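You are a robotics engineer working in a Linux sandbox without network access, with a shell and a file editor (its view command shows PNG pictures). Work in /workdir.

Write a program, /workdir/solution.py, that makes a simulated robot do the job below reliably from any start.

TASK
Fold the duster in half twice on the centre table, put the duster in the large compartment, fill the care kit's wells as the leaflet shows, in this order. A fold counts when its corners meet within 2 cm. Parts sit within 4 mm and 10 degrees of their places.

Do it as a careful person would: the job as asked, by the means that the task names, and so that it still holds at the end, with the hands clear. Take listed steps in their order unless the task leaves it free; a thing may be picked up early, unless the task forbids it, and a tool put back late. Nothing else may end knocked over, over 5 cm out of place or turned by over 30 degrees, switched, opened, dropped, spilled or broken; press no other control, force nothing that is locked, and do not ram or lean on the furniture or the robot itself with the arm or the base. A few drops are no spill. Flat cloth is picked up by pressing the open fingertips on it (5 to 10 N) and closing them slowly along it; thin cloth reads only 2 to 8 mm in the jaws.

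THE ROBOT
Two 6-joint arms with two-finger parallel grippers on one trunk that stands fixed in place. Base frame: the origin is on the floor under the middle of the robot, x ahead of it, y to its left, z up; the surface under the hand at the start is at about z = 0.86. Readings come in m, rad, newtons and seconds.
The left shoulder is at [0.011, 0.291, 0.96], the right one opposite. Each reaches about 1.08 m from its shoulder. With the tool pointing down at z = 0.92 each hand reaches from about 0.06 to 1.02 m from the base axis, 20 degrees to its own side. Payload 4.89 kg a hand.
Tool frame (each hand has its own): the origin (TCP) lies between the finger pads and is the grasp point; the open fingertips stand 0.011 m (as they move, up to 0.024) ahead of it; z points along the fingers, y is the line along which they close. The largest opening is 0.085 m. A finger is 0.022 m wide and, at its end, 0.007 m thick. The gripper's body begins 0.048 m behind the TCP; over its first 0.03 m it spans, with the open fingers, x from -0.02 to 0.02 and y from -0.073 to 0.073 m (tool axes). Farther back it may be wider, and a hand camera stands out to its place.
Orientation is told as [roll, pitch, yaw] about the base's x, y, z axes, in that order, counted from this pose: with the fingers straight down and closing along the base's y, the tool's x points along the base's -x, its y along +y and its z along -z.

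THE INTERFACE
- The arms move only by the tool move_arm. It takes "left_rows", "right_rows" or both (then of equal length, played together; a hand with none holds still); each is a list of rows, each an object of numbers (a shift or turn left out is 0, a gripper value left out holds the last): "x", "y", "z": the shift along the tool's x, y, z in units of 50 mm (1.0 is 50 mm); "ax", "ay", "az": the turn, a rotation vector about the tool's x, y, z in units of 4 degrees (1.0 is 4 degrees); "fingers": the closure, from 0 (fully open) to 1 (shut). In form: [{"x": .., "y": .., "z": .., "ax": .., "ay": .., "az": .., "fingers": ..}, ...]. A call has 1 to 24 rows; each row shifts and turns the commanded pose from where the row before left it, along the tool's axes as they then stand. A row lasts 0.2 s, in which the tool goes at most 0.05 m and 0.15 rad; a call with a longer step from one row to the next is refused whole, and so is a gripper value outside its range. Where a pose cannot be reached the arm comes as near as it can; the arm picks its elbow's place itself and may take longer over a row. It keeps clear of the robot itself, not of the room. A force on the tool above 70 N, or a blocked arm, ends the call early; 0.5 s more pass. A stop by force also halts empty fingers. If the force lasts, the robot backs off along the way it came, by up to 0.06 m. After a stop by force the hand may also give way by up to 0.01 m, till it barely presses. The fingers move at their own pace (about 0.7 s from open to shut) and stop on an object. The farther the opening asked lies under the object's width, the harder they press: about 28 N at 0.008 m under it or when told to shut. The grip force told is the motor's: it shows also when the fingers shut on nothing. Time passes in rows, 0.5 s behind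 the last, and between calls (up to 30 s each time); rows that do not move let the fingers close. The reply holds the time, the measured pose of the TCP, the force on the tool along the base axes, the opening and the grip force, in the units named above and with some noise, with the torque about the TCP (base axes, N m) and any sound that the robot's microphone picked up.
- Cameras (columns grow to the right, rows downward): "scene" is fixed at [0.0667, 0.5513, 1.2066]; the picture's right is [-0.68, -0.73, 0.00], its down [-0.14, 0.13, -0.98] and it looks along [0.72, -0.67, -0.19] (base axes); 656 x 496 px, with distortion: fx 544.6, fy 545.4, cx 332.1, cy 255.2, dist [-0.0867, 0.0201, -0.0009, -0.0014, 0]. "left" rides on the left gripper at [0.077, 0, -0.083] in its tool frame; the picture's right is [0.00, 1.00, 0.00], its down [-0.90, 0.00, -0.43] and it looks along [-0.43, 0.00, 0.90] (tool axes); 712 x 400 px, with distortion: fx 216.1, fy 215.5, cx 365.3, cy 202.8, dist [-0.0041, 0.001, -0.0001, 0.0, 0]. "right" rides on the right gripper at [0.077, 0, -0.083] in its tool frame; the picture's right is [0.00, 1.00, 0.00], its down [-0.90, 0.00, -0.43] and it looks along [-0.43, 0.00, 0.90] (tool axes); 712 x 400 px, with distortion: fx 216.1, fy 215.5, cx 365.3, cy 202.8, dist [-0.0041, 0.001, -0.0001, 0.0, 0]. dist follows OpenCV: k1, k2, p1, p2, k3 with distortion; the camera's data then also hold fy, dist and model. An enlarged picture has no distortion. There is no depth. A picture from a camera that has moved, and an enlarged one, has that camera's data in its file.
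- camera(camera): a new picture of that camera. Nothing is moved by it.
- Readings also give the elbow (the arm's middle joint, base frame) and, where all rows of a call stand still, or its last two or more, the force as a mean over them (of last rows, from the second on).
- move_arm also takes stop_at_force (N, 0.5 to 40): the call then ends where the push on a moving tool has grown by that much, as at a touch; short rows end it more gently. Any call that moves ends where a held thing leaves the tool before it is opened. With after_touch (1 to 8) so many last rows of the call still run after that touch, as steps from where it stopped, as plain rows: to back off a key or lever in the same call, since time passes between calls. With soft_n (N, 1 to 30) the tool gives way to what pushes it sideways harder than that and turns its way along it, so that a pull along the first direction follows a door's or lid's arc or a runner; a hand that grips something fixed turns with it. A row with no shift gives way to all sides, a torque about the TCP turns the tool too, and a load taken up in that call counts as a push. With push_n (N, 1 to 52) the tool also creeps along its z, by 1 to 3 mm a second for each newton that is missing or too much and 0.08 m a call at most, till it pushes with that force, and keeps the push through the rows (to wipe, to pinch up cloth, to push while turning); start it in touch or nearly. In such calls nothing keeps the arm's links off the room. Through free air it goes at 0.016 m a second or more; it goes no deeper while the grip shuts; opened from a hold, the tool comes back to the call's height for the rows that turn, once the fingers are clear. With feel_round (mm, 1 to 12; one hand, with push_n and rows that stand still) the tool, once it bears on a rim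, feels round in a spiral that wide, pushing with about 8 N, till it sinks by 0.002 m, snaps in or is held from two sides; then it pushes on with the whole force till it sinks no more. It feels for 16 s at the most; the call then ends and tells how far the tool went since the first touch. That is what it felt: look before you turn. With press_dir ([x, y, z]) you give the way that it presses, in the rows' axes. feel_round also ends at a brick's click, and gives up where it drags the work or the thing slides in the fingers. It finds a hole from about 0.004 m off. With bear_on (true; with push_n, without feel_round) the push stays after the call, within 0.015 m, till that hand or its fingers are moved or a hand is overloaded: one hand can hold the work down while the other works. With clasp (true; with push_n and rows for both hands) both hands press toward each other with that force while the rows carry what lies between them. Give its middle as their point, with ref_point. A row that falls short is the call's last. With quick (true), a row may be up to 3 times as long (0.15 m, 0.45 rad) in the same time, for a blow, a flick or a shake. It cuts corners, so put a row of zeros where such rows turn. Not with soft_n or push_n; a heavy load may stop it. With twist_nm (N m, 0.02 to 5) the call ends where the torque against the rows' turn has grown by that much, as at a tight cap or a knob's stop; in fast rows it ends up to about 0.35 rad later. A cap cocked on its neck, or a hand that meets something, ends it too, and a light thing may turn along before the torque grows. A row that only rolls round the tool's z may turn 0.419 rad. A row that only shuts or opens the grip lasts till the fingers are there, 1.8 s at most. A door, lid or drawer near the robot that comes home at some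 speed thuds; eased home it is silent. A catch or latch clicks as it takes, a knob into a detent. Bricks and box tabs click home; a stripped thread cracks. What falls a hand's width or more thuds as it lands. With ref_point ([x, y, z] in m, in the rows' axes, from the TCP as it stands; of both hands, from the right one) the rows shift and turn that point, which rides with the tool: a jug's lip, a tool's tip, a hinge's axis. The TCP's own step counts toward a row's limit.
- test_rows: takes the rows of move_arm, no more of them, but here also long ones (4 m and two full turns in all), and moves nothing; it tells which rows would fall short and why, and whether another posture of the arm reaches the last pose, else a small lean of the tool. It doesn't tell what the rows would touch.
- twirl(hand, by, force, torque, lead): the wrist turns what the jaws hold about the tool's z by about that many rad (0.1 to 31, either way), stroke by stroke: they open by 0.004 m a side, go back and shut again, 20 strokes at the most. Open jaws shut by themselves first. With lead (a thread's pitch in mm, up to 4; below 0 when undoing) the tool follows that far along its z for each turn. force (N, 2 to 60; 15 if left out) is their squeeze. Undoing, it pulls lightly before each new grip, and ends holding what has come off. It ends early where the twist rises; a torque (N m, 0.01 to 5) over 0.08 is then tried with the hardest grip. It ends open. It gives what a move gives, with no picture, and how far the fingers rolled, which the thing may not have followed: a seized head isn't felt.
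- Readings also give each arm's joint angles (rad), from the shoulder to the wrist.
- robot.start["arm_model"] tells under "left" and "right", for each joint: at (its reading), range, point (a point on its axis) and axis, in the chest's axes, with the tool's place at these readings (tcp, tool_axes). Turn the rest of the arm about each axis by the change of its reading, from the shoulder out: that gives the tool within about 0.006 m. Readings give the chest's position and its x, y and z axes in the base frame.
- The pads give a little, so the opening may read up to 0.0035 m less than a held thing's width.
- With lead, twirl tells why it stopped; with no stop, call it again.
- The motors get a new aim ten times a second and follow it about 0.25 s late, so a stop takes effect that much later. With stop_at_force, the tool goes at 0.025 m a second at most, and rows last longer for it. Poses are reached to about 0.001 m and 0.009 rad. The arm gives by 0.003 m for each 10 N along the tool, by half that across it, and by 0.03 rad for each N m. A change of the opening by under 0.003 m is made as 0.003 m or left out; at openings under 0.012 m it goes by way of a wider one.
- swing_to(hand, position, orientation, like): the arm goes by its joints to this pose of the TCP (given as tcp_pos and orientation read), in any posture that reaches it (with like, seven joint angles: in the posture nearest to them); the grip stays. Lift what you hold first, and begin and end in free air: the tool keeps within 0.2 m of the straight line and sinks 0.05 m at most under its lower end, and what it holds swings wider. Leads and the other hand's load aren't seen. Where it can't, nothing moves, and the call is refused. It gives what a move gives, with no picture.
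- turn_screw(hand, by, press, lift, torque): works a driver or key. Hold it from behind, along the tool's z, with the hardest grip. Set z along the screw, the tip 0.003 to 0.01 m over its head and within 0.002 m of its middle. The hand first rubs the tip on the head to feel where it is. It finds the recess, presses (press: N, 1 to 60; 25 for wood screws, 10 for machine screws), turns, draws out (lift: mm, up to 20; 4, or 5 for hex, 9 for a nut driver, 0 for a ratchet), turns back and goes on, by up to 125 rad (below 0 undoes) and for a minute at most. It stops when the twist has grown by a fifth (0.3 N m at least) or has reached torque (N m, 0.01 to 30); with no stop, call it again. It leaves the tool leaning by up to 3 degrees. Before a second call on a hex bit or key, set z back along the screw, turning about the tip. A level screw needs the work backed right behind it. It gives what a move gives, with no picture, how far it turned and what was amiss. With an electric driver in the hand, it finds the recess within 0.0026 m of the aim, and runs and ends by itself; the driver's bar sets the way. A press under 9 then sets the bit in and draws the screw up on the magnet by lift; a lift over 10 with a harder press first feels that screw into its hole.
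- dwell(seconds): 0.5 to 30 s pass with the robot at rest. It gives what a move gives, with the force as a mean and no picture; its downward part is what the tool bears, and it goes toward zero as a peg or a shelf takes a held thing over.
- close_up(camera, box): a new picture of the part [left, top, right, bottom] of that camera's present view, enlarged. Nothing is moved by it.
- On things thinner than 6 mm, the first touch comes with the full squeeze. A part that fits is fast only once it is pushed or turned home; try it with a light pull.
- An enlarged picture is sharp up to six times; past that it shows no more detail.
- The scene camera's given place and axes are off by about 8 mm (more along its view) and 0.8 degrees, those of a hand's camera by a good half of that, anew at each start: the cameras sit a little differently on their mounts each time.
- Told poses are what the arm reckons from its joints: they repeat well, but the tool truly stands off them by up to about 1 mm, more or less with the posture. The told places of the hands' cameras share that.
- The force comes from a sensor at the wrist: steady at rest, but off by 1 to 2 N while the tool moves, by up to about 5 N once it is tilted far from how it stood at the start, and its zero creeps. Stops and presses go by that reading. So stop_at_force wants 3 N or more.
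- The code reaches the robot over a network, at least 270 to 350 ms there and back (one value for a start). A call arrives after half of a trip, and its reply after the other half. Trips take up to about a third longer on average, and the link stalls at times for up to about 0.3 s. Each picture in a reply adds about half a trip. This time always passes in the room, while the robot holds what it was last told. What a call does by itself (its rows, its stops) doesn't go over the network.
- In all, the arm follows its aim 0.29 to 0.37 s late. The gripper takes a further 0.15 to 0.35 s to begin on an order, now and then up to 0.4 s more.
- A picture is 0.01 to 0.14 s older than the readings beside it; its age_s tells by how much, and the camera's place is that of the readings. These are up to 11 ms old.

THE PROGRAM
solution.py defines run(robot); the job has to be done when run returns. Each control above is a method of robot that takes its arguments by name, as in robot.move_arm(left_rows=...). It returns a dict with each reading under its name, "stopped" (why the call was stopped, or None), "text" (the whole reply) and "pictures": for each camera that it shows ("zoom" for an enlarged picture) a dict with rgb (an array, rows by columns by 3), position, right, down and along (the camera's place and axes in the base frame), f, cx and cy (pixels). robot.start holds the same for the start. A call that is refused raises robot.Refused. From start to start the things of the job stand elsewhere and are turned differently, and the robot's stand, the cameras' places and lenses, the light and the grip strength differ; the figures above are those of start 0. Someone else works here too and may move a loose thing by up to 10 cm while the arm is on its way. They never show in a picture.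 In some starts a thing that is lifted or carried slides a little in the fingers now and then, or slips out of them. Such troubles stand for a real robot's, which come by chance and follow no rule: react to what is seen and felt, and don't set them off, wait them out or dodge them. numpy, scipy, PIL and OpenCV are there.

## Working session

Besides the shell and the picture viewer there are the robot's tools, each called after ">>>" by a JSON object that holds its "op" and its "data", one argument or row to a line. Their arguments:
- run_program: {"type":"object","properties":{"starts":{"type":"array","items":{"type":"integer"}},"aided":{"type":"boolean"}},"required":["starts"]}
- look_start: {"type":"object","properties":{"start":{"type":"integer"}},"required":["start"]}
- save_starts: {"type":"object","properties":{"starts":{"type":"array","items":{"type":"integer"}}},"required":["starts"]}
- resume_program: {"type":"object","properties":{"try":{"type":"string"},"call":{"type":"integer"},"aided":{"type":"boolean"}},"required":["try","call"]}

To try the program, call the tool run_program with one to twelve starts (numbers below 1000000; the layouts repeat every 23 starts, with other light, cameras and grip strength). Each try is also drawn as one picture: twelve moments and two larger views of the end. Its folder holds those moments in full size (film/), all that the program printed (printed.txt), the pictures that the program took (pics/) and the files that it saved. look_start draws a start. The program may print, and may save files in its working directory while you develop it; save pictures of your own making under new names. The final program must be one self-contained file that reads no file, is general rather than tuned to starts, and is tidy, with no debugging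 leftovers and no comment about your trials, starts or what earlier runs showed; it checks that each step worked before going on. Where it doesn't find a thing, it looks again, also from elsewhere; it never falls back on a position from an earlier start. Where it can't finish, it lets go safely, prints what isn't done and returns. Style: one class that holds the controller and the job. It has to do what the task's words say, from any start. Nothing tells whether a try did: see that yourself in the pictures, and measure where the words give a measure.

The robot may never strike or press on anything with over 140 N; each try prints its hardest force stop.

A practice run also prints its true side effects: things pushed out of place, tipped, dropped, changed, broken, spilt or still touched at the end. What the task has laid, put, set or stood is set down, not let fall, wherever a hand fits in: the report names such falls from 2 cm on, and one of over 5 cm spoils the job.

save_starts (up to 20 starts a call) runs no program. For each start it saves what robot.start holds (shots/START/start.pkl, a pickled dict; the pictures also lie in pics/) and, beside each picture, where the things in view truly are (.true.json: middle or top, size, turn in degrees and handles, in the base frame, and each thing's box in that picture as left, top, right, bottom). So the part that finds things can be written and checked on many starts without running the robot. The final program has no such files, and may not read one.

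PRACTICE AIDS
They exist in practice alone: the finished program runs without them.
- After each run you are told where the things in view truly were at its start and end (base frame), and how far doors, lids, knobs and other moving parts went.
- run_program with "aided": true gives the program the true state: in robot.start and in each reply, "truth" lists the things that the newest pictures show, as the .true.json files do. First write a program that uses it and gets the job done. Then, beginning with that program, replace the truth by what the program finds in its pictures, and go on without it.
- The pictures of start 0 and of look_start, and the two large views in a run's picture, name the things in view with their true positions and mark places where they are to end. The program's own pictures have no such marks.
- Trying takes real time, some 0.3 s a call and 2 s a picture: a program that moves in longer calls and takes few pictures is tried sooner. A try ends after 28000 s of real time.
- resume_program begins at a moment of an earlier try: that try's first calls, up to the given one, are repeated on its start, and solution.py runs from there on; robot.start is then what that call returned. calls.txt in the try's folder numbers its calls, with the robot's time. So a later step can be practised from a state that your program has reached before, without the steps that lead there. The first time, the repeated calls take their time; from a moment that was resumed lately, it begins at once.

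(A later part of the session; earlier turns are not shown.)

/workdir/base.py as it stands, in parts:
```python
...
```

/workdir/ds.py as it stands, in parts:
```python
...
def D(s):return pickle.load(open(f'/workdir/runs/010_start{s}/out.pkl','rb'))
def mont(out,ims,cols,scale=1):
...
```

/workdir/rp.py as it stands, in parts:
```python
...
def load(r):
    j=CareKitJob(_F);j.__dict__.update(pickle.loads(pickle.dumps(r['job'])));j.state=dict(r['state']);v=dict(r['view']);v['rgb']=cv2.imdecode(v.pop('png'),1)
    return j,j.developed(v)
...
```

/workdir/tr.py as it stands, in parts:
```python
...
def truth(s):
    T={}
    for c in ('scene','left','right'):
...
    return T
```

```bash
cd /workdir; cat base.py; echo ------; cat e4.py; echo ------; cat e6.py; ls runs | tr '\n' ' '; nproc; free -g | head -2
```

```text
import numpy as np, time, pickle, cv2
from scipy.spatial.transform import Rotation as Rot
DOWN=np.diag([-1.,1.,-1.])
def ori(r=0,p=0,y=0): return Rot.from_euler('xyz',[r,p,y]).as_matrix()@DOWN
def V(*a): return np.array(a,float)
_log=open('log.txt','w')
def print(*a): _log.write(' '.join(map(str,a))+'\n');_log.flush()
class B:
    def __init__(s,robot):
        s.robot=robot;s.st=dict(robot.start);s.aim={h:s.pose(h) for h in('left','right')}
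    def call(s,name,**kw):
        o=getattr(s.robot,name)(**kw);s.st.update(o);return o
    def pose(s,h): return V(*s.st[h+'_tcp_pos']),ori(*s.st[h+'_orientation'])
    def rows(s,ways,step=0.045,turn=0.14):
        hands=sorted({h for w in ways for h in w if h in('left','right')})
        rows={h:[] for h in hands};cur={h:s.aim[h] for h in hands}
        for w in ways:
            seg={};n=w.get('n',1)
            for h in hands:
                t=w.get(h,(None,None));p=cur[h][0] if t[0] is None else np.array(t[0],float);R=cur[h][1] if t[1] is None else t[1]
                rv=Rot.from_matrix(cur[h][1].T@R).as_rotvec();seg[h]=(p,R,rv,t[2] if len(t)>2 else None)
                n=max(n,int(np.ceil(max(np.linalg.norm(p-cur[h][0])/w.get('step',step),np.linalg.norm(rv)/turn)-1e-9)))
            for h in hands:
                p,R,rv,f=seg[h];Rc=cur[h][1]
                for i in range(n):
                    d=Rc.T@((p-cur[h][0])/n)/0.05;a=np.degrees(rv/n)/4
                    r=dict(x=d[0],y=d[1],z=d[2],ax=a[0],ay=a[1],az=a[2])
                    if f is not None:r['fingers']=f if np.isscalar(f) else f[0]+(f[1]-f[0])*(i+1)/n
                    rows[h].append({k:float(v) for k,v in r.items()})
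                    Rc=Rc@Rot.from_rotvec(rv/n).as_matrix()
                cur[h]=(p,R)
        return rows,cur
    def move(s,*ways,step=0.045,turn=0.14,**opt):
        rows,cur=s.rows(ways,step,turn);n=len(next(iter(rows.values())))
        for i in range(0,n,24):
            o=s.call('move_arm',**{h+'_rows':r[i:i+24] for h,r in rows.items()},**opt)
            if o['stopped'] or 'out of reach' in o['text']:break
        for h in rows: s.aim[h]=s.pose(h) if o['stopped'] or 'push_n' in opt or 'out of reach' in o['text'] else cur[h]
        if o['stopped']:print('  stopped:',o['stopped'])
        return o
    def go(s,h,p=None,R=None,f=None,n=1,**opt): return s.move({h:(p,R,f),'n':n},**opt)
    def pic(s,c): return s.call('camera',camera=c)['pictures'][c]
    def zoom(s,c,box): return s.call('close_up',camera=c,box=[int(b) for b in box])['pictures']['zoom']
    def thing(s,name):
        for t in s.st.get('truth',[]):
            if t['name']==name:return t
    def show(s,h,tag=''):
        print(tag,h,'t',s.st['time_s'],'p',s.st[h+'_tcp_pos'],'aim',s.aim[h][0].round(4),'F',s.st[h+'_contact_force'],'w',s.st[h+'_grip_width'],'g',s.st[h+'_grip_force'])
def stretch(h,p,R):
    """distance shoulder-wrist1 (max 0.817)"""
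    sg=1 if h=='right' else -1
    W=p-0.242*R[:,2]-V(0.06,-0.42*sg,0.96);r=np.hypot(W[0],W[1])
    az=np.arctan2(W[1],W[0])-sg*np.arcsin(0.134/r)
    e=V(np.cos(az),np.sin(az),0);n=V(-e[1],e[0],0)
    u=np.cross(R[:,2],n);u/=np.linalg.norm(u)
    W1=W-0.1*u
    return np.hypot(W1@e,W1[2])
def lean(h,p,yaw,lim=0.79):
    sg=1 if h=='right' else -1
    az=np.arctan2(p[1]+0.42*sg,p[0]-0.06);n=V(-np.sin(az),np.cos(az),0)
    for t in np.arange(0,1.3,0.05):
        R=Rot.from_rotvec(-t*n).as_matrix()@ori(0,0,yaw)
        if stretch(h,p,R)<lim:break
    return R
STD=('time_s','left_','right_','chest','left joints','right joints')
_c=B.call
def call(s,name,**kw):
    o=_c(s,name,**kw)
    x=[l for l in o['text'].split('\n') if not l.startswith(STD) and l!='taken' and not l.startswith('stops so far') and 'times;' not in l]
    if x:print('   #',name,x)
    return o
B.call=call
------
def unit(d):d=np.array(d,float);d[2]=0;return d/np.linalg.norm(d)
def wrap(y,about=0):return (y-about+np.pi/2)%np.pi-np.pi/2+about
class Lab(B):
    def du(s,h='left'):
        s.pic(h);d=s.thing('duster');print('  t',s.st['time_s'],'open',d['lies_open'],d['own_corners']);return np.array(d['own_corners']),V(*d['centre'])
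    def look(s):
        p=V(min(s.c[0]+0.0,0.80),s.c[1]+0.45,1.17);s.go('left',p,lean('left',p,0),0);return s.du()
    def pinch(s,H,c,d,inset=0.012,f=0.45):
        yaw=wrap(np.arctan2(d[1],d[0])+np.pi/2,0.3 if H=='right' else 0)
        p=c+inset*d;R=lean(H,V(p[0],p[1],0.93),yaw,0.80)
        s.move({H:(V(p[0],p[1],0.98),lean(H,V(p[0],p[1],0.98),yaw,0.80),f)},{H:(V(p[0],p[1],0.895),R)})
        s.go(H,n=5,push_n=7);s.pic(H);s.go(H,f=(f,1),n=8,push_n=7);s.go(H,s.aim[H][0]+V(0,0,0.03),n=3);s.show(H,'shut');s.pic(H);return yaw
    def two(s,pr,pl,yr,yl): return {'right':(pr,lean('right',pr,yr)),'left':(pl,lean('left',pl,yl))}
    def lay(s,span,depth,yr,yl,end):
        hi=0.885+depth+0.03;x0=end[0]+depth
        pr,pl=s.aim['right'][0],s.aim['left'][0];now=np.linalg.norm((pr-pl)[:2])
        s.move(s.two(V(*pr[:2],hi),V(*pl[:2],hi),*s.yaws),step=0.035)
        e=V(0,1,0);a=V(x0-0.04,end[1],hi+0.02);w=min(now,span)-0.01
        s.move(s.two(a,a+e*w,yr,yl),step=0.035)
        s.move(s.two(a,a+e*(w+0.08),yr,yl),step=0.004,stop_at_force=3);s.show('left','stretch');s.show('right','stretch')
        w=np.linalg.norm(s.pose('left')[0]-s.pose('right')[0]);print('span',w,span);w-=0.006
        s.du('scene')
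        a=V(x0,end[1],hi);b=V(end[0],end[1],0.895)
        s.move(s.two(a,a+e*w,yr,yl),s.two(b,b+e*w,yr,yl),step=0.025);s.yaws=[yr,yl]
def run(robot):
    s=Lab(robot);s.c=c=V(*s.thing('large compartment')['top'])
    cs,m=s.look()
    yl=s.pinch('left',m+V(0.0,0.05,0),V(0,-1,0),0,0.6)
    u=unit(V(1,1.2,0));tip=V(c[0]-0.12,c[1]+0.35,0.86)
    a=tip+V(0,0,0.38);b=tip+0.27*u+V(0,0,0.07);top=V(*s.aim['left'][0][:2],1.24)
    s.move({'left':(top,lean('left',top,yl))},{'left':(a,lean('left',a,-0.7))},step=0.035)
    cs,m=s.du('scene');i=int(np.argmin(cs[:,2]));L=a[2]-cs[i,2];print('lowest',i,L)
    s.move({'left':(tip+V(0,0,L-0.01),lean('left',a,-0.7))},{'left':(b,lean('left',b,-0.7))},step=0.025)
    p=tip+V(-0.04,-0.04,0.19);s.go('right',p,lean('right',p,0.7));cs,m=s.du('right')
    yr=s.pinch('right',cs[i],unit(s.aim['left'][0]-cs[i]));s.yaws=[yr,-0.7]
    s.lay(L-0.025,0.23,0,0,V(c[0]-0.16,c[1]+0.31,0))
    s.go('left',f=0.4,n=3);s.go('left',s.aim['left'][0]+V(0,0,0.08))
    cs,m=s.look();j=max(((i+1)%4,(i+3)%4),key=lambda k:cs[k,0]);print('adjacent',j)
    yl=s.pinch('left',cs[j],unit(m-cs[j]));s.yaws[1]=yl
    s.lay(0.25,0.265,-0.0,0.0,V(c[0]-0.17,c[1]+0.33,0))
    s.move({'left':(None,None,0.5),'right':(None,None,0.5),'n':3});s.move({h:(s.aim[h][0]+V(-0.03,0,0.08),None) for h in('left','right')})
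    s.go('right',V(0.55,-0.25,1.15),ori())
    cs,m=s.look()
------
def unit(d):d=np.array(d,float);d[2]=0;return d/np.linalg.norm(d)
Z=V(0,0,1);HH=('right','left')
class Lab(B):
    def du(s,tag='',h=None):
        if h:s.pic(h)
        d=s.thing('duster');print(tag,'t',s.st['time_s'],'open',d['lies_open'],d['own_corners'],'| R',s.st['right_tcp_pos'],s.st['right_grip_width'],'L',s.st['left_tcp_pos'],s.st['left_grip_width']);return np.array(d['own_corners'])
    def look(s):
        s.go('right',V(0.55,-0.2,1.15),ori(0,0,1.0),0)
        p=V(0.72,s.c[1]+0.45,1.17);s.go('left',p,lean('left',p,0),0);return s.du('look','left')
    def two(s,pr,pl,f=None,n=1):
        e=unit(pl-pr);az=np.arctan2(e[1],e[0]);ax=np.cross(Z,e);w={'n':n}
        for h,p,sg in(('right',pr,1),('left',pl,-1)):
            R=ori(0,0,az if h=='right' else az-np.pi)
            for t in np.arange(s.splay,1.2,0.05):
                R1=Rot.from_rotvec(-sg*s.splay*ax).as_matrix()@R
                a=np.arctan2(p[1]+0.42*sg,p[0]-0.06);R1=Rot.from_rotvec(-(t-s.splay)*V(-np.sin(a),np.cos(a),0)).as_matrix()@R1
                if stretch(h,p,R1)<0.80:break
            w[h]=(p,R1,f)
        return w
    def pinch(s,pr,pl,f):
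        z=lambda p,h:V(p[0],p[1],h)
        s.move(s.two(z(pr,1.0),z(pl,1.0),f),s.two(z(pr,0.893),z(pl,0.893)))
        s.move({'left':(None,None),'right':(None,None),'n':5},push_n=7);s.du('pressed')
        s.move({'left':(None,None,(f,1)),'right':(None,None,(f,1)),'n':6},push_n=7);s.du('shut')
        s.move(s.two(z(pr,0.92),z(pl,0.92)));s.du('lifted','left');s.pic('right')
    def layfold(s,r0,e,w,d,idx,inset):
        L=0.265;z=lambda p,h:V(p[0],p[1],0.885+h)
        two=lambda sx,h,**k:s.two(z(r0+sx*d,h),z(r0+sx*d+w*e,h),**k)
        pr,pl=s.aim['right'][0],s.aim['left'][0]
        s.move(s.two(z(pr,0.3),z(pl,0.3)),two(-0.02,0.3),two(-0.02,0.27,n=4),step=0.035);s.du('hang','scene')
        s.move(two(0.18,0.10),step=0.02);cs=s.du('half','left');s.pic('right')
        a,b=cs[idx[0]],cs[idx[1]];e=unit(b-a);d=np.cross(e,Z)*np.sign(np.cross(e,Z)@d);r0=(a+b)/2-e*w/2
        s.move(two(0.13,0.125),two(0.07,0.10),two(0.03,0.055),two(inset,0.012),step=0.02);s.du('down','left');s.pic('right')
        s.move(two(inset,0.012,f=0.7,n=3));s.du('open','left');s.pic('right');s.move(two(inset,0.08,n=3))
def run(robot):
    s=Lab(robot);s.c=V(0.829,-0.261,0.875);s.splay=0.0
    cs=s.look();e=unit(cs[3]-cs[0]);d=np.cross(e,Z)
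    pr,pl=cs[0]+0.014*e+0.012*d,cs[3]-0.014*e+0.012*d
    s.pinch(pr,pl,0.58);e=unit(V(0.5,1,0))
    s.layfold(V(0.66,0.06,0),e,np.linalg.norm((pr-pl)[:2]),np.cross(e,Z),(1,2),0.012)
    cs=s.look();s.splay=0.3
    a=(cs[0]+cs[1])/2;g=unit(cs[3]+cs[2]-cs[0]-cs[1]);e=np.cross(Z,g)
    pl=a-0.018*e+0.014*g;pr=a-0.125*e+0.014*g
    s.pinch(pr,pl,0.5);e=unit(V(0,1,0))
    s.layfold(V(0.66,0.08,0),e,0.107,np.cross(e,Z),(2,2),0.012) if 0 else None
    s.move(s.two(V(0.70,0.08,1.19),V(0.70,0.187,1.19)),step=0.035);s.du('hang','scene')
    s.move(s.two(V(0.65,0.08,1.16),V(0.65,0.187,1.16)),s.two(V(0.85,0.08,0.985),V(0.85,0.187,0.985)),step=0.02);cs=s.du('half','left');s.pic('right')
    a=(cs[2]+cs[3])/2;two=lambda sx,h,**k:s.two(V(a[0]+sx,a[1]-0.125,0.885+h),V(a[0]+sx,a[1]-0.018,0.885+h),**k)
    s.move(two(0.13,0.125),two(0.07,0.10),two(0.03,0.055),two(0.012,0.016),step=0.02);s.du('down','left');s.pic('right')
    s.move(two(0.012,0.016,f=0.7,n=3));s.move(two(0.012,0.08,n=3));s.look()
003_start0 004_start0 005_start0 005_start10 005_start11 005_start3 006_start0 007_start0 007_start10 007_start11 007_start3 008_start11 009_start11 010_start0 010_start1 010_start13 010_start14 010_start15 010_start2 010_start20 010_start22 010_start5 010_start6 010_start8 010_start9 011_start0 011_start1 011_start22 011_start6 012_start0 012_start1 012_start22 012_start6 013_start0 013_start1 013_start13 013_start14 013_start2 013_start22 013_start6 013_start9 014_start1 014_start14 014_start16 014_start2 014_start22 014_start6 2
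               total        used        free      shared  buff/cache   available
Mem:               3           0           3           0           0           3
```

View /workdir/start0/pics/000_scene.png

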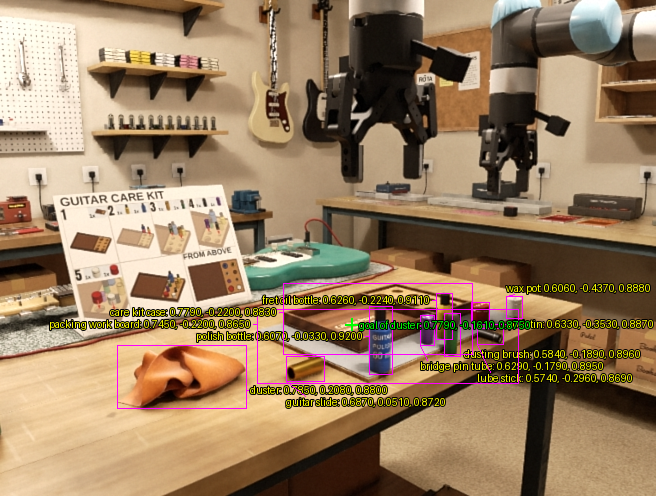

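```bash
cd /workdir; cat ds.py e7.py; cat tr.py; python3 - <<'E'
import pickle
d=pickle.load(open('runs/010_start0/out.pkl','rb'))
print(d.keys() if isinstance(d,dict) else type(d))
for t in d['T']:
    if t['name']=='duster':print(t)
E
cat shots/0/pics/000_scene.true.json | head -c 1500
```

```text
import pickle,numpy as np,cv2
S=[0,1,2,5,6,8,9,13,14,15,20,22]
def D(s):return pickle.load(open(f'/workdir/runs/010_start{s}/out.pkl','rb'))
def mont(out,ims,cols,scale=1):
    h=max(i.shape[0] for i in ims);w=max(i.shape[1] for i in ims);rows=-(-len(ims)//cols)
    M=np.zeros((rows*h,cols*w,3),np.uint8)
    for k,i in enumerate(ims):
        if i.ndim==2:i=np.dstack([i]*3)
        M[k//cols*h:k//cols*h+i.shape[0],k%cols*w:k%cols*w+i.shape[1]]=np.clip(i,0,255)
    if scale!=1:M=cv2.resize(M,None,fx=scale,fy=scale,interpolation=cv2.INTER_AREA)
    cv2.imwrite('/workdir/v/'+out+'.png',M[...,::-1])
PARTS={n:{'shape':[(d/2000,0,h/1000)]} for n,d,h in(('polish bottle',34,100),('fret oil bottle',26,82),('dusting brush',24,72),('guitar slide',24,58),('bridge pin tube',22,50),('lube stick',18,46),('pick tin',36,34),('wax pot',30,36))}
def run(robot):
    s=CareKitJob(robot);out={};t0=time.time()
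    c=vec(*thing(s,'large compartment')['top']);T={n:thing(s,n) for n in PARTS}
    s.fixtures['disp']=(c+vec(0.05,0.82,0.1),np.eye(3),vec(0.08,0.19,0.12))
    s.fixtures['parts']=(c+vec(-0.14,-0.05,0.03),np.eye(3),vec(0.1,0.35,0.07))
    s.rest('left')
    out['first']=s.look('right',vec(0.76,-0.2,TABLE),0.45,vec(0.25,0.5,0))
    for k,dy in enumerate((-0.24,-0.03,0.18)):
        out['sv%d'%k]=s.look('right',at_height(c,0.89)+vec(-0.14,dy,0),0.31,vec(0.12,0.19,0.0))
    w=c+vec(0,-0.161,0.018)
    for k,(yaw,p,r) in enumerate(((0,0.15,0),(1.3,0,0.3),(-1.3,0,-0.3),(0,-0.35,0),(0.6,0.35,-0.25))):
        out['cal%d'%k]=s.look('right',w,0.25,vec(0.11,0.07,0),Rotation.from_euler('xyz',[r,p,0]).as_matrix()@turn(yaw*UP)@TOOL_DOWN)
    def fingers(h):
        for k,o in enumerate((0.085,0.03)):
            s.stay([h],4,o);p,R=s.pose(h);out[h+'f%d'%k]=s.close_up(h,p+np.array([[x,y,z] for x in(-0.016,0.018) for y in(-o/2-0.016,o/2+0.016) for z in(-0.02,0.026)])@R.T)
    fingers('right')
    for n in PARTS:
        t=T[n] or thing(s,n)
        if t is None:continue
        out[n]=s.look('right',vec(*t['centre']),0.2,vec(0.06,0.06,0.03))
        if t['tilt']>10:
            a=heading(np.radians(t['yaw']+90))
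            for k,sg in enumerate((1,-1)):
                try:out[n+str(k)]=s.look('right',vec(*t['centre']),0.2,vec(0.05,0.05,0.02),turn(0.55*sg*np.cross(UP,a))@TOOL_DOWN)
                except Trouble as e:log(n,k,e)
    s.rest('right')
    out['zone']=s.look('left',at_height(c,TABLE)+vec(0,0.45,0),0.45,vec(0.24,0.4,0));fingers('left')
    out['leaflet']=s.look('left',c+vec(0.385,0.233,0.12),0.4,vec(0.05,0.18,0.14),turn(vec(0,-0.8,0))@TOOL_DOWN)
    out['T']={n:T[n] or thing(s,n) for n in PARTS};out['c']=c;out['truth']=s.state['truth']
    pickle.dump(out,open('out.pkl','wb'));log('time',time.time()-t0)
import json,pickle,numpy as np
def truth(s):
    T={}
    for c in ('scene','left','right'):
        for t in json.load(open(f'/workdir/shots/{s}/pics/000_{c}.true.json'))['things']: T[t['name']]=t
    return T
dict_keys(['first', 'sv0', 'sv1', 'sv2', 'cal0', 'cal1', 'cal2', 'cal3', 'cal4', 'rightf0', 'rightf1', 'polish bottle', 'fret oil bottle', 'dusting brush', 'guitar slide', 'guitar slide0', 'guitar slide1', 'bridge pin tube', 'lube stick', 'lube stick0', 'lube stick1', 'pick tin', 'wax pot', 'zone', 'leftf0', 'leftf1', 'leaflet', 'T', 'c', 'truth'])
{"time_s": 0.0, "things": [{"name": "duster", "centre": [0.785, 0.208, 0.88], "corners": [[0.746, 0.293, 0.873], [0.749, 0.122, 0.868], [0.855, 0.131, 0.861], [0.791, 0.311, 0.861]], "top_z": 0.931, "own_corners": [[0.81, 0.099, 0.861], [0.827, 0.204, 0.861], [0.791, 0.311, 0.861], [0.749, 0.122, 0.868]], "lies_open": 0.21, "box": [117, 345, 246, 408]}, {"name": "centre table", "top": [1.015, 0.1, 0.86], "size": [1.46, 0.89], "yaw": 90.0}, {"name": "large compartment", "top": [0.779, -0.161, 0.875], "size": [0.202, 0.2], "yaw": -90.0}, {"name": "polish bottle", "centre": [0.607, -0.033, 0.92], "size": [0.034, 0.034,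 0.1], "yaw": 64.0, "tilt": 0, "foot_top_z": [0.87, 0.97], "box": [369, 306, 392, 374]}, {"name": "fret oil bottle", "centre": [0.626, -0.224, 0.911], "size": [0.026, 0.026, 0.082], "yaw": 81.0, "tilt": 0, "foot_top_z": [0.87, 0.952], "box": [436, 293, 452, 339]}, {"name": "dusting brush", "centre": [0.584, -0.189, 0.896], "size": [0.024, 0.024, 0.072], "yaw": 15.0, "tilt": 0, "foot_top_z": [0.86, 0.932], "box": [444, 313, 460, 356]}, {"name": "guitar slide", "centre": [0.687, 0.051, 0.872], "size": [0.024, 0.024, 0.058], "yaw": 0.0, "tilt": 90, "foot_top_z": [0.857, 0.886], "box": [286, 356, 324, 381]}, {"name": "bridge pin tube", "centre": [0.629, -0.179, 0.895], "size": [0.022, 0.022, 0.05], "yaw": 129.0, "tilt": 0, "foot_top_z": [0.87, 0.92], "box": [420, 315, 434, 345]}, {"name": "lube stick", "centre": [0.574, -0.296, 0.869], "size": [0.018, 0.018, 0.046], "yTraceback (most recent call last):
  File "<stdin>", line 5, in <module>
TypeError: string indices must be integers, not 'str'
```

```bash
cd /workdir; cat > tmp/a.py <<'E'
from ds import *
ims=[]
for s in S:
    d=D(s);ims.append(d['zone']['rgb'])
mont('zone',ims,3,0.8)
from tr import *
for s in range(23):
    T=truth(s);c=np.array(T['large compartment']['top']);d=T['duster']
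    print(s,c[:2],d['lies_open'],d['top_z'],np.round((np.array(d['centre'])-c)[:2],2),[list(np.round(np.array(k)-[c[0],c[1],.86],2)) for k in d['own_corners']].__repr__().replace('np.float64','').replace('(','').replace(')',''))
E
PYTHONPATH=.:$PYTHONPATH python3 tmp/a.py
```

```text
0 [ 0.779 -0.161] 0.21 0.931 [0.01 0.37] [[0.03, 0.26, 0.0], [0.05, 0.36, 0.0], [0.01, 0.47, 0.0], [-0.03, 0.28, 0.01]]
1 [ 0.879 -0.111] 0.21 0.933 [-0.07  0.42] [[-0.06, 0.31, 0.0], [-0.04, 0.41, 0.0], [-0.07, 0.54, 0.0], [-0.11, 0.34, 0.02]]
2 [ 0.829 -0.211] 0.2 0.922 [-0.02  0.35] [[-0.02, 0.24, 0.0], [0.02, 0.33, 0.0], [-0.02, 0.46, 0.0], [-0.06, 0.27, 0.01]]
3 [ 0.779 -0.161] 0.2 0.918 [-0.06  0.35] [[-0.03, 0.24, 0.0], [-0.02, 0.34, 0.0], [-0.08, 0.46, 0.0], [-0.09, 0.27, 0.01]]
4 [ 0.779 -0.061] 0.18 0.93 [-0.08  0.4 ] [[-0.04, 0.29, 0.0], [-0.04, 0.4, 0.0], [-0.09, 0.51, 0.0], [-0.1, 0.34, 0.02]]
5 [ 0.779 -0.161] 0.17 0.932 [-0.02  0.38] [[0.0, 0.26, 0.0], [0.0, 0.38, 0.0], [-0.04, 0.48, 0.0], [-0.03, 0.32, 0.02]]
6 [ 0.779 -0.161] 0.21 0.927 [-0.07  0.38] [[-0.02, 0.29, 0.0], [-0.02, 0.4, 0.0], [-0.1, 0.47, 0.0], [-0.07, 0.31, 0.0]]
7 [ 0.879 -0.111] 0.18 0.927 [0.01 0.39] [[-0.01, 0.29, 0.0], [0.05, 0.37, 0.0], [0.03, 0.49, 0.0], [-0.06, 0.35, 0.0]]
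8 [ 0.779 -0.111] 0.22 0.922 [-0.06  0.44] [[-0.09, 0.33, 0.0], [-0.02, 0.42, 0.0], [0.01, 0.52, 0.0], [-0.12, 0.38, 0.0]]
9 [ 0.779 -0.211] 0.2 0.92 [-0.    0.34] [[0.02, 0.24, 0.0], [0.04, 0.32, 0.0], [-0.01, 0.46, 0.0], [-0.05, 0.27, 0.01]]
10 [ 0.779 -0.261] 0.23 0.932 [-0.01  0.41] [[-0.01, 0.3, 0.0], [0.03, 0.39, 0.0], [0.0, 0.52, 0.0], [-0.06, 0.33, 0.01]]
11 [ 0.829 -0.261] 0.24 0.925 [-0.05  0.39] [[0.03, 0.3, 0.0], [0.01, 0.41, 0.0], [-0.08, 0.49, 0.0], [-0.08, 0.29, 0.02]]
12 [ 0.829 -0.211] 0.23 0.93 [-0.06  0.44] [[-0.07, 0.33, 0.0], [-0.02, 0.42, 0.0], [-0.03, 0.55, 0.0], [-0.13, 0.37, 0.01]]
13 [ 0.829 -0.161] 0.22 0.919 [-0.01  0.35] [[0.03, 0.24, 0.0], [0.04, 0.35, 0.0], [-0.0, 0.45, 0.0], [-0.05, 0.27, 0.0]]
14 [ 0.829 -0.061] 0.19 0.924 [-0.11  0.35] [[-0.08, 0.24, 0.0], [-0.06, 0.36, 0.0], [-0.14, 0.45, 0.0], [-0.12, 0.26, 0.01]]
15 [ 0.779 -0.161] 0.3 0.919 [-0.07  0.32] [[0.02, 0.21, 0.0], [-0.02, 0.33, 0.0], [-0.08, 0.42, 0.0], [-0.2, 0.29, 0.0]]
16 [ 0.829 -0.061] 0.2 0.922 [-0.05  0.34] [[-0.0, 0.24, 0.0], [-0.01, 0.35, 0.0], [-0.09, 0.44, 0.0], [-0.08, 0.25, 0.0]]
17 [ 0.779 -0.161] 0.2 0.921 [-0.08  0.37] [[-0.05, 0.26, 0.0], [-0.03, 0.37, 0.0], [-0.09, 0.48, 0.0], [-0.09, 0.31, 0.0]]
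18 [ 0.779 -0.161] 0.19 0.941 [-0.05  0.38] [[0.01, 0.29, 0.0], [-0.01, 0.4, 0.0], [-0.08, 0.48, 0.0], [-0.04, 0.32, 0.01]]
19 [ 0.879 -0.161] 0.22 0.937 [-0.09  0.39] [[-0.09, 0.27, 0.0], [-0.05, 0.37, 0.0], [-0.08, 0.49, 0.0], [-0.12, 0.32, 0.02]]
20 [ 0.779 -0.161] 0.22 0.931 [-0.01  0.43] [[-0.01, 0.32, 0.0], [0.03, 0.43, 0.0], [0.01, 0.53, 0.0], [-0.06, 0.36, 0.02]]
21 [ 0.779 -0.161] 0.18 0.923 [-0.07  0.41] [[-0.11, 0.3, 0.0], [-0.04, 0.38, 0.0], [-0.03, 0.51, 0.0], [-0.12, 0.36, 0.0]]
22 [ 0.779 -0.111] 0.19 0.921 [-0.09  0.34] [[-0.06, 0.24, 0.0], [-0.04, 0.31, 0.0], [-0.1, 0.45, 0.0], [-0.12, 0.26, 0.0]]
```

View /workdir/v/zone.png

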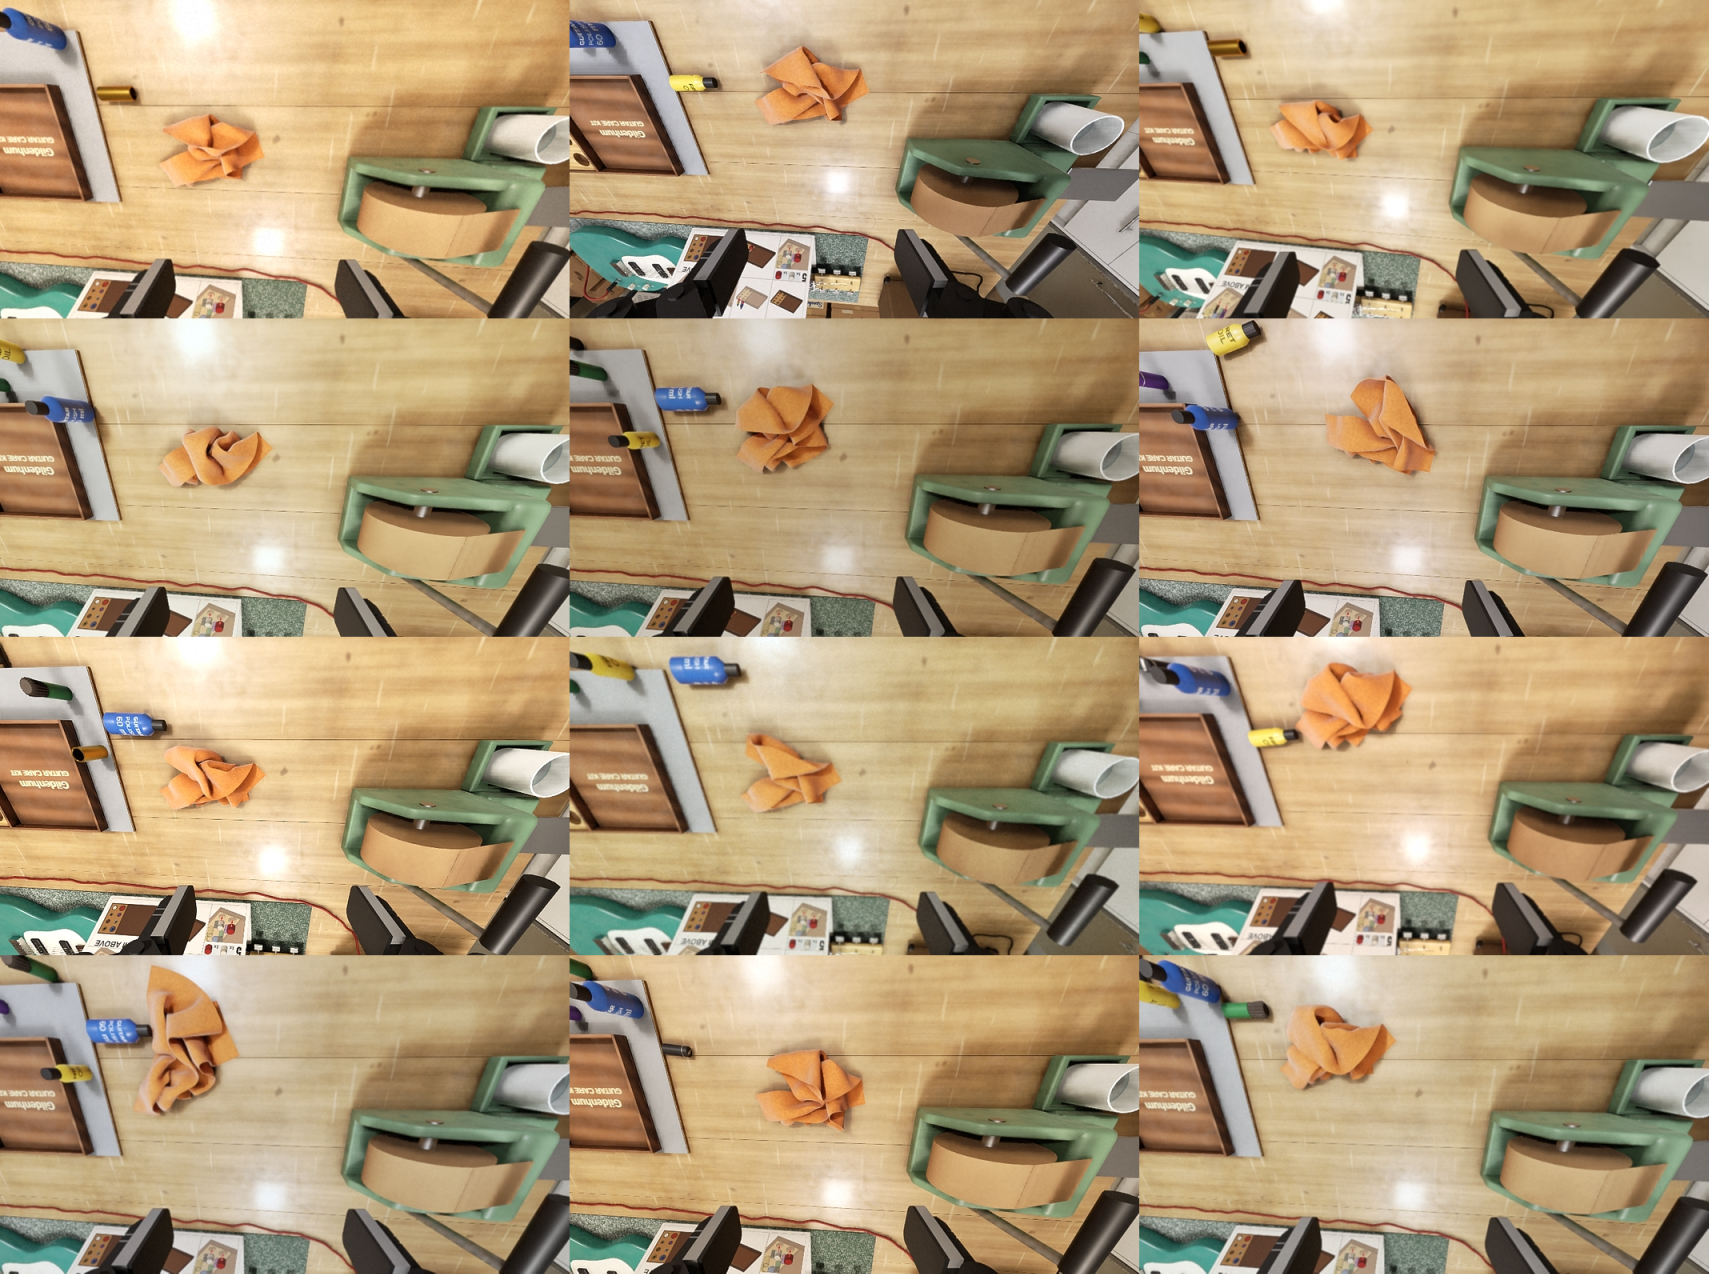

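```bash
cd /workdir; ls runs/007_start0 runs/007_start0/pics runs/009_start11/pics; for r in 007_start0 007_start3 007_start10 007_start11; do echo == $r; cut -c1-200 runs/$r/log.txt | grep -v '^ *#' | sed 's/ aim.*w / w /' | head -24; done
```

```text
runs/007_start0:
calls.txt
film
film.png
log.txt
pics
printed.txt
solution.py

runs/007_start0/pics:
000_left.json
000_left.png
000_right.json
000_right.png
000_scene.json
000_scene.png
002_left.json
002_left.png
006_left.json
006_left.png
010_left.json
010_left.png
013_scene.json
013_scene.png
017_right.json
017_right.png
021_right.json
021_right.png
025_right.json
025_right.png
031_scene.json
031_scene.png
037_left.json
037_left.png
041_left.json
041_left.png
045_left.json
045_left.png
050_scene.json
050_scene.png
058_left.json
058_left.png

runs/009_start11/pics:
076_left.json
076_left.png
080_left.json
080_left.png
086_left.json
086_left.png
087_right.json
087_right.png
090_scene.json
090_scene.png
092_left.json
092_left.png
093_right.json
093_right.png
096_left.json
096_left.png
097_right.json
097_right.png
099_left.json
099_left.png
100_right.json
100_right.png
105_left.json
105_left.png
112_left.json
112_left.png
113_right.json
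113_right.png
115_scene.json
115_scene.png
117_left.json
117_left.png
118_right.json
118_right.png
120_left.json
120_left.png
122_right.json
122_right.png
127_left.json
127_left.png
== 007_start0
  t 2.7 open 0.21 [[0.81, 0.099, 0.861], [0.827, 0.204, 0.861], [0.791, 0.311, 0.861], [0.749, 0.122, 0.868]]
shut left t 18.3 p [0.784, 0.2583, 0.9163] w 0.0024 g 27.6
  t 22.9 open 0.11 [[0.691, 0.191, 0.887], [0.626, 0.175, 1.057], [0.723, 0.17, 1.191], [0.592, 0.15, 1.071]]
lowest 0 0.353
  t 30.9 open 0.34 [[0.677, 0.196, 0.861], [0.701, 0.301, 0.888], [0.893, 0.377, 0.878], [0.687, 0.346, 0.876]]
shut right t 49.2 p [0.6847, 0.2061, 0.9127] w 0.002 g 27.5
  stopped: stopped in row 14 (left hand): the force on the tool changed by as much as was asked; the commanded pose now lies on the row's line, as far along as the tool got
stretch left t 57.7 p [0.809, 0.4247, 1.1607] w 0.0024 g 27.6
stretch right t 57.7 p [0.8079, 0.1515, 1.1614] w 0.002 g 28.3
span 0.27320311125607627 0.32799999999999996
  t 57.7 open 0.2 [[0.831, 0.169, 1.104], [0.802, 0.245, 1.161], [0.873, 0.437, 1.13], [0.805, 0.352, 1.01]]
  t 68.4 open 0.32 [[0.624, 0.135, 0.861], [0.58, 0.229, 0.868], [0.653, 0.465, 0.891], [0.715, 0.342, 0.862]]
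adjacent 3
shut left t 80.0 p [0.7057, 0.3349, 0.9117] w 0.0024 g 27.6
  stopped: stopped in row 15 (left hand): the force on the tool changed by as much as was asked; the commanded pose now lies on the row's line, as far along as the tool got
stretch left t 89.2 p [0.8337, 0.4123, 1.1962] w 0.0024 g 27.8
stretch right t 89.2 p [0.833, 0.17, 1.2] w 0.002 g 28.1
span 0.24233080695611112 0.25
  t 89.2 open 0.16 [[0.878, 0.186, 1.151], [0.845, 0.181, 1.035], [0.829, 0.341, 0.928], [0.836, 0.413, 1.173]]
  t 103.8 open 0.41 [[0.631, 0.184, 0.867], [0.686, 0.182, 0.869], [0.792, 0.346, 0.861], [0.618, 0.409, 0.862]]
== 007_start3
  t 2.7 open 0.2 [[0.745, 0.075, 0.861], [0.758, 0.176, 0.861], [0.703, 0.295, 0.861], [0.69, 0.108, 0.866]]
shut left t 14.7 p [0.7205, 0.2367, 0.9156] w 0.0019 g 27.7
  t 19.2 open 0.11 [[0.621, 0.206, 0.907], [0.632, 0.256, 0.985], [0.629, 0.251, 1.18], [0.669, 0.189, 1.033]]
lowest 0 0.33299999999999996
  t 27.6 open 0.32 [[0.628, 0.195, 0.861], [0.691, 0.337, 0.861], [0.796, 0.453, 0.863], [0.731, 0.259, 0.867]]
shut right t 39.6 p [0.6363, 0.2032, 0.9115] w 0.0016 g 25.9
  stopped: stopped in row 7 (right hand): the held thing left the tool; the commanded pose is now the measured one
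stretch left t 50.3 p [0.8089, 0.4922, 1.1645] w 0.0019 g 27.5
stretch right t 50.3 p [0.8095, 0.1491, 1.1647] w 0.0 g 15.8
span 0.34310058291993617 0.30799999999999994
  t 50.3 open 0.13 [[0.781, 0.41, 0.861], [0.711, 0.472, 0.933], [0.727, 0.526, 1.128], [0.766, 0.491, 0.955]]
  t 62.8 open 0.27 [[0.779, 0.406, 0.865], [0.722, 0.413, 0.862], [0.554, 0.48, 0.862], [0.763, 0.492, 0.863]]
adjacent 3
  stopped: stopped in row 10 (left hand): the force on the tool passed its limit at 83 N (the readings are from after the stop); the commanded pose is now the measured one
shut left t 76.2 p [0.7532, 0.4639, 1.0048] w 0.0 g 22.5
stretch left t 87.2 p [0.8349, 0.4889, 1.2004] w 0.0 g 22.6
stretch right t 87.2 p [0.8346, 0.1684, 1.1995] w 0.0 g 15.9
span 0.3205014040530868 0.25
  t 87.2 open 0.27 [[0.779, 0.406, 0.865], [0.722, 0.413, 0.862], [0.554, 0.48, 0.862], [0.763, 0.492, 0.863]]
  t 102.7 open 0.28 [[0.779, 0.404, 0.862], [0.721, 0.413, 0.862], [0.553, 0.478, 0.863], [0.763, 0.49, 0.865]]
== 007_start10
  t 2.5 open 0.23 [[0.771, 0.037, 0.861], [0.812, 0.13, 0.861], [0.779, 0.263, 0.861], [0.719, 0.065, 0.87]]
shut left t 18.5 p [0.7677, 0.2011, 0.9167] w 0.0027 g 5.1
  t 23.2 open 0.09 [[0.639, 0.078, 0.883], [0.665, 0.021, 0.994], [0.702, 0.046, 1.176], [0.649, 0.057, 1.052]]
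lowest 0 0.357
  t 31.5 open 0.35 [[0.625, 0.057, 0.861], [0.745, 0.14, 0.861], [0.898, 0.243, 0.861], [0.794, 0.144, 0.888]]
shut right t 44.1 p [0.6327, 0.0659, 0.9119] w 0.002 g 33.0
  stopped: stopped in row 13 (left hand): the force on the tool changed by as much as was asked; the commanded pose now lies on the row's line, as far along as the tool got
stretch left t 52.7 p [0.8099, 0.3837, 1.1623] w 0.0027 g 5.1
stretch right t 52.7 p [0.8087, 0.052, 1.1611] w 0.002 g 32.7
span 0.33170434124382514 0.33199999999999996
  t 52.7 open 0.21 [[0.815, 0.056, 1.137], [0.795, 0.192, 0.922], [0.884, 0.364, 1.068], [0.849, 0.3, 1.044]]
  t 63.3 open 0.56 [[0.617, 0.047, 0.87], [0.805, 0.172, 0.861], [0.693, 0.413, 0.861], [0.731, 0.27, 0.864]]
adjacent 1
shut left t 75.1 p [0.7962, 0.1755, 0.9121] w 0.0024 g 32.9
  stopped: stopped in row 10 (left hand): the force on the tool changed by as much as was asked; the commanded pose now lies on the row's line, as far along as the tool got
stretch left t 84.2 p [0.8354, 0.3058, 1.1964] w 0.0024 g 32.7
stretch right t 84.2 p [0.8335, 0.0695, 1.2005] w 0.002 g 32.5
span 0.23634320383713173 0.25
  t 84.2 open 0.18 [[0.844, 0.076, 1.178], [0.836, 0.305, 1.172], [0.862, 0.324, 0.92], [0.771, 0.182, 0.974]]
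  t 98.0 open 0.64 [[0.609, 0.087, 0.892], [0.599, 0.298, 0.871], [0.859, 0.297, 0.861], [0.702, 0.121, 0.861]]
== 007_start11
  t 2.5 open 0.24 [[0.857, 0.042, 0.861], [0.834, 0.152, 0.861], [0.751, 0.226, 0.861], [0.748, 0.028, 0.875]]
shut left t 14.4 p [0.7739, 0.1782, 0.9151] w 0.002 g 44.0
  t 19.1 open 0.09 [[0.717, 0.079, 0.908], [0.787, 0.075, 1.148], [0.721, 0.101, 1.224], [0.675, 0.157, 0.957]]
lowest 0 0.33199999999999996
  t 28.2 open 0.32 [[0.765, 0.053, 0.865], [0.905, 0.242, 0.861], [0.888, 0.343, 0.904], [0.686, 0.179, 0.861]]
shut right t 41.4 p [0.7706, 0.0638, 0.9114] w 0.0017 g 43.9
  stopped: stopped in row 17 (left hand): the force on the tool changed by as much as was asked; the commanded pose now lies on the row's line, as far along as the tool got
stretch left t 51.0 p [0.8578, 0.3565, 1.1624] w 0.002 g 44.0
stretch right t 51.0 p [0.8603, 0.0523, 1.1595] w 0.0017 g 44.6
span 0.3042240950352223 0.30699999999999994
  t 51.0 open 0.23 [[0.873, 0.055, 1.153], [0.888, 0.303, 1.074], [0.884, 0.399, 1.114], [0.884, 0.213, 0.912]]
  t 61.9 open 0.6 [[0.677, 0.048, 0.883], [0.749, 0.272, 0.863], [0.659, 0.416, 0.861], [0.876, 0.217, 0.861]]
adjacent 3
shut left t 73.8 p [0.865, 0.2181, 0.9121] w 0.0017 g 43.7
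  stopped: stopped in row 9 (right hand): the force on the tool changed by as much as was asked; the commanded pose now lies on the row's line, as far along as the tool got
stretch left t 83.1 p [0.8838, 0.3339, 1.1963] w 0.0017 g 43.3
stretch right t 83.1 p [0.8831, 0.0689, 1.1999] w 0.0017 g 43.7
span 0.2650253761434931 0.25
  t 83.1 open 0.15 [[0.897, 0.072, 1.196], [0.853, 0.086, 0.912], [0.907, 0.358, 0.913], [0.887, 0.333, 1.172]]
  t 98.0 open 0.91 [[0.612, 0.065, 0.861], [0.861, 0.081, 0.861], [0.926, 0.339, 0.861], [0.643, 0.337, 0.871]]
```

```bash
cd /workdir; cat > tmp/a.py <<'E'
from ds import *
import glob
ims=[]
for r in ('007_start0','007_start10','007_start11'):
    fs=sorted(glob.glob(f'runs/{r}/pics/*.png'))[3:]
    print([f.split('/')[-1] for f in fs])
    for k in (4,7,8,11,12):
        im=cv2.imread(fs[k])[...,::-1]
        if 'scene' in fs[k]:im=im[30:430,0:400]
        else: im=im[:,156:556]
        ims.append(im)
mont('a',ims,5,0.85)
E
PYTHONPATH=.:$PYTHONPATH python3 tmp/a.py
```

```text
['002_left.png', '006_left.png', '010_left.png', '013_scene.png', '017_right.png', '021_right.png', '025_right.png', '031_scene.png', '037_left.png', '041_left.png', '045_left.png', '050_scene.png', '058_left.png']
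['002_left.png', '006_left.png', '010_left.png', '013_scene.png', '017_right.png', '021_right.png', '025_right.png', '030_scene.png', '036_left.png', '040_left.png', '044_left.png', '049_scene.png', '057_left.png']
['002_left.png', '006_left.png', '010_left.png', '013_scene.png', '017_right.png', '021_right.png', '025_right.png', '030_scene.png', '036_left.png', '040_left.png', '044_left.png', '049_scene.png', '057_left.png']
```

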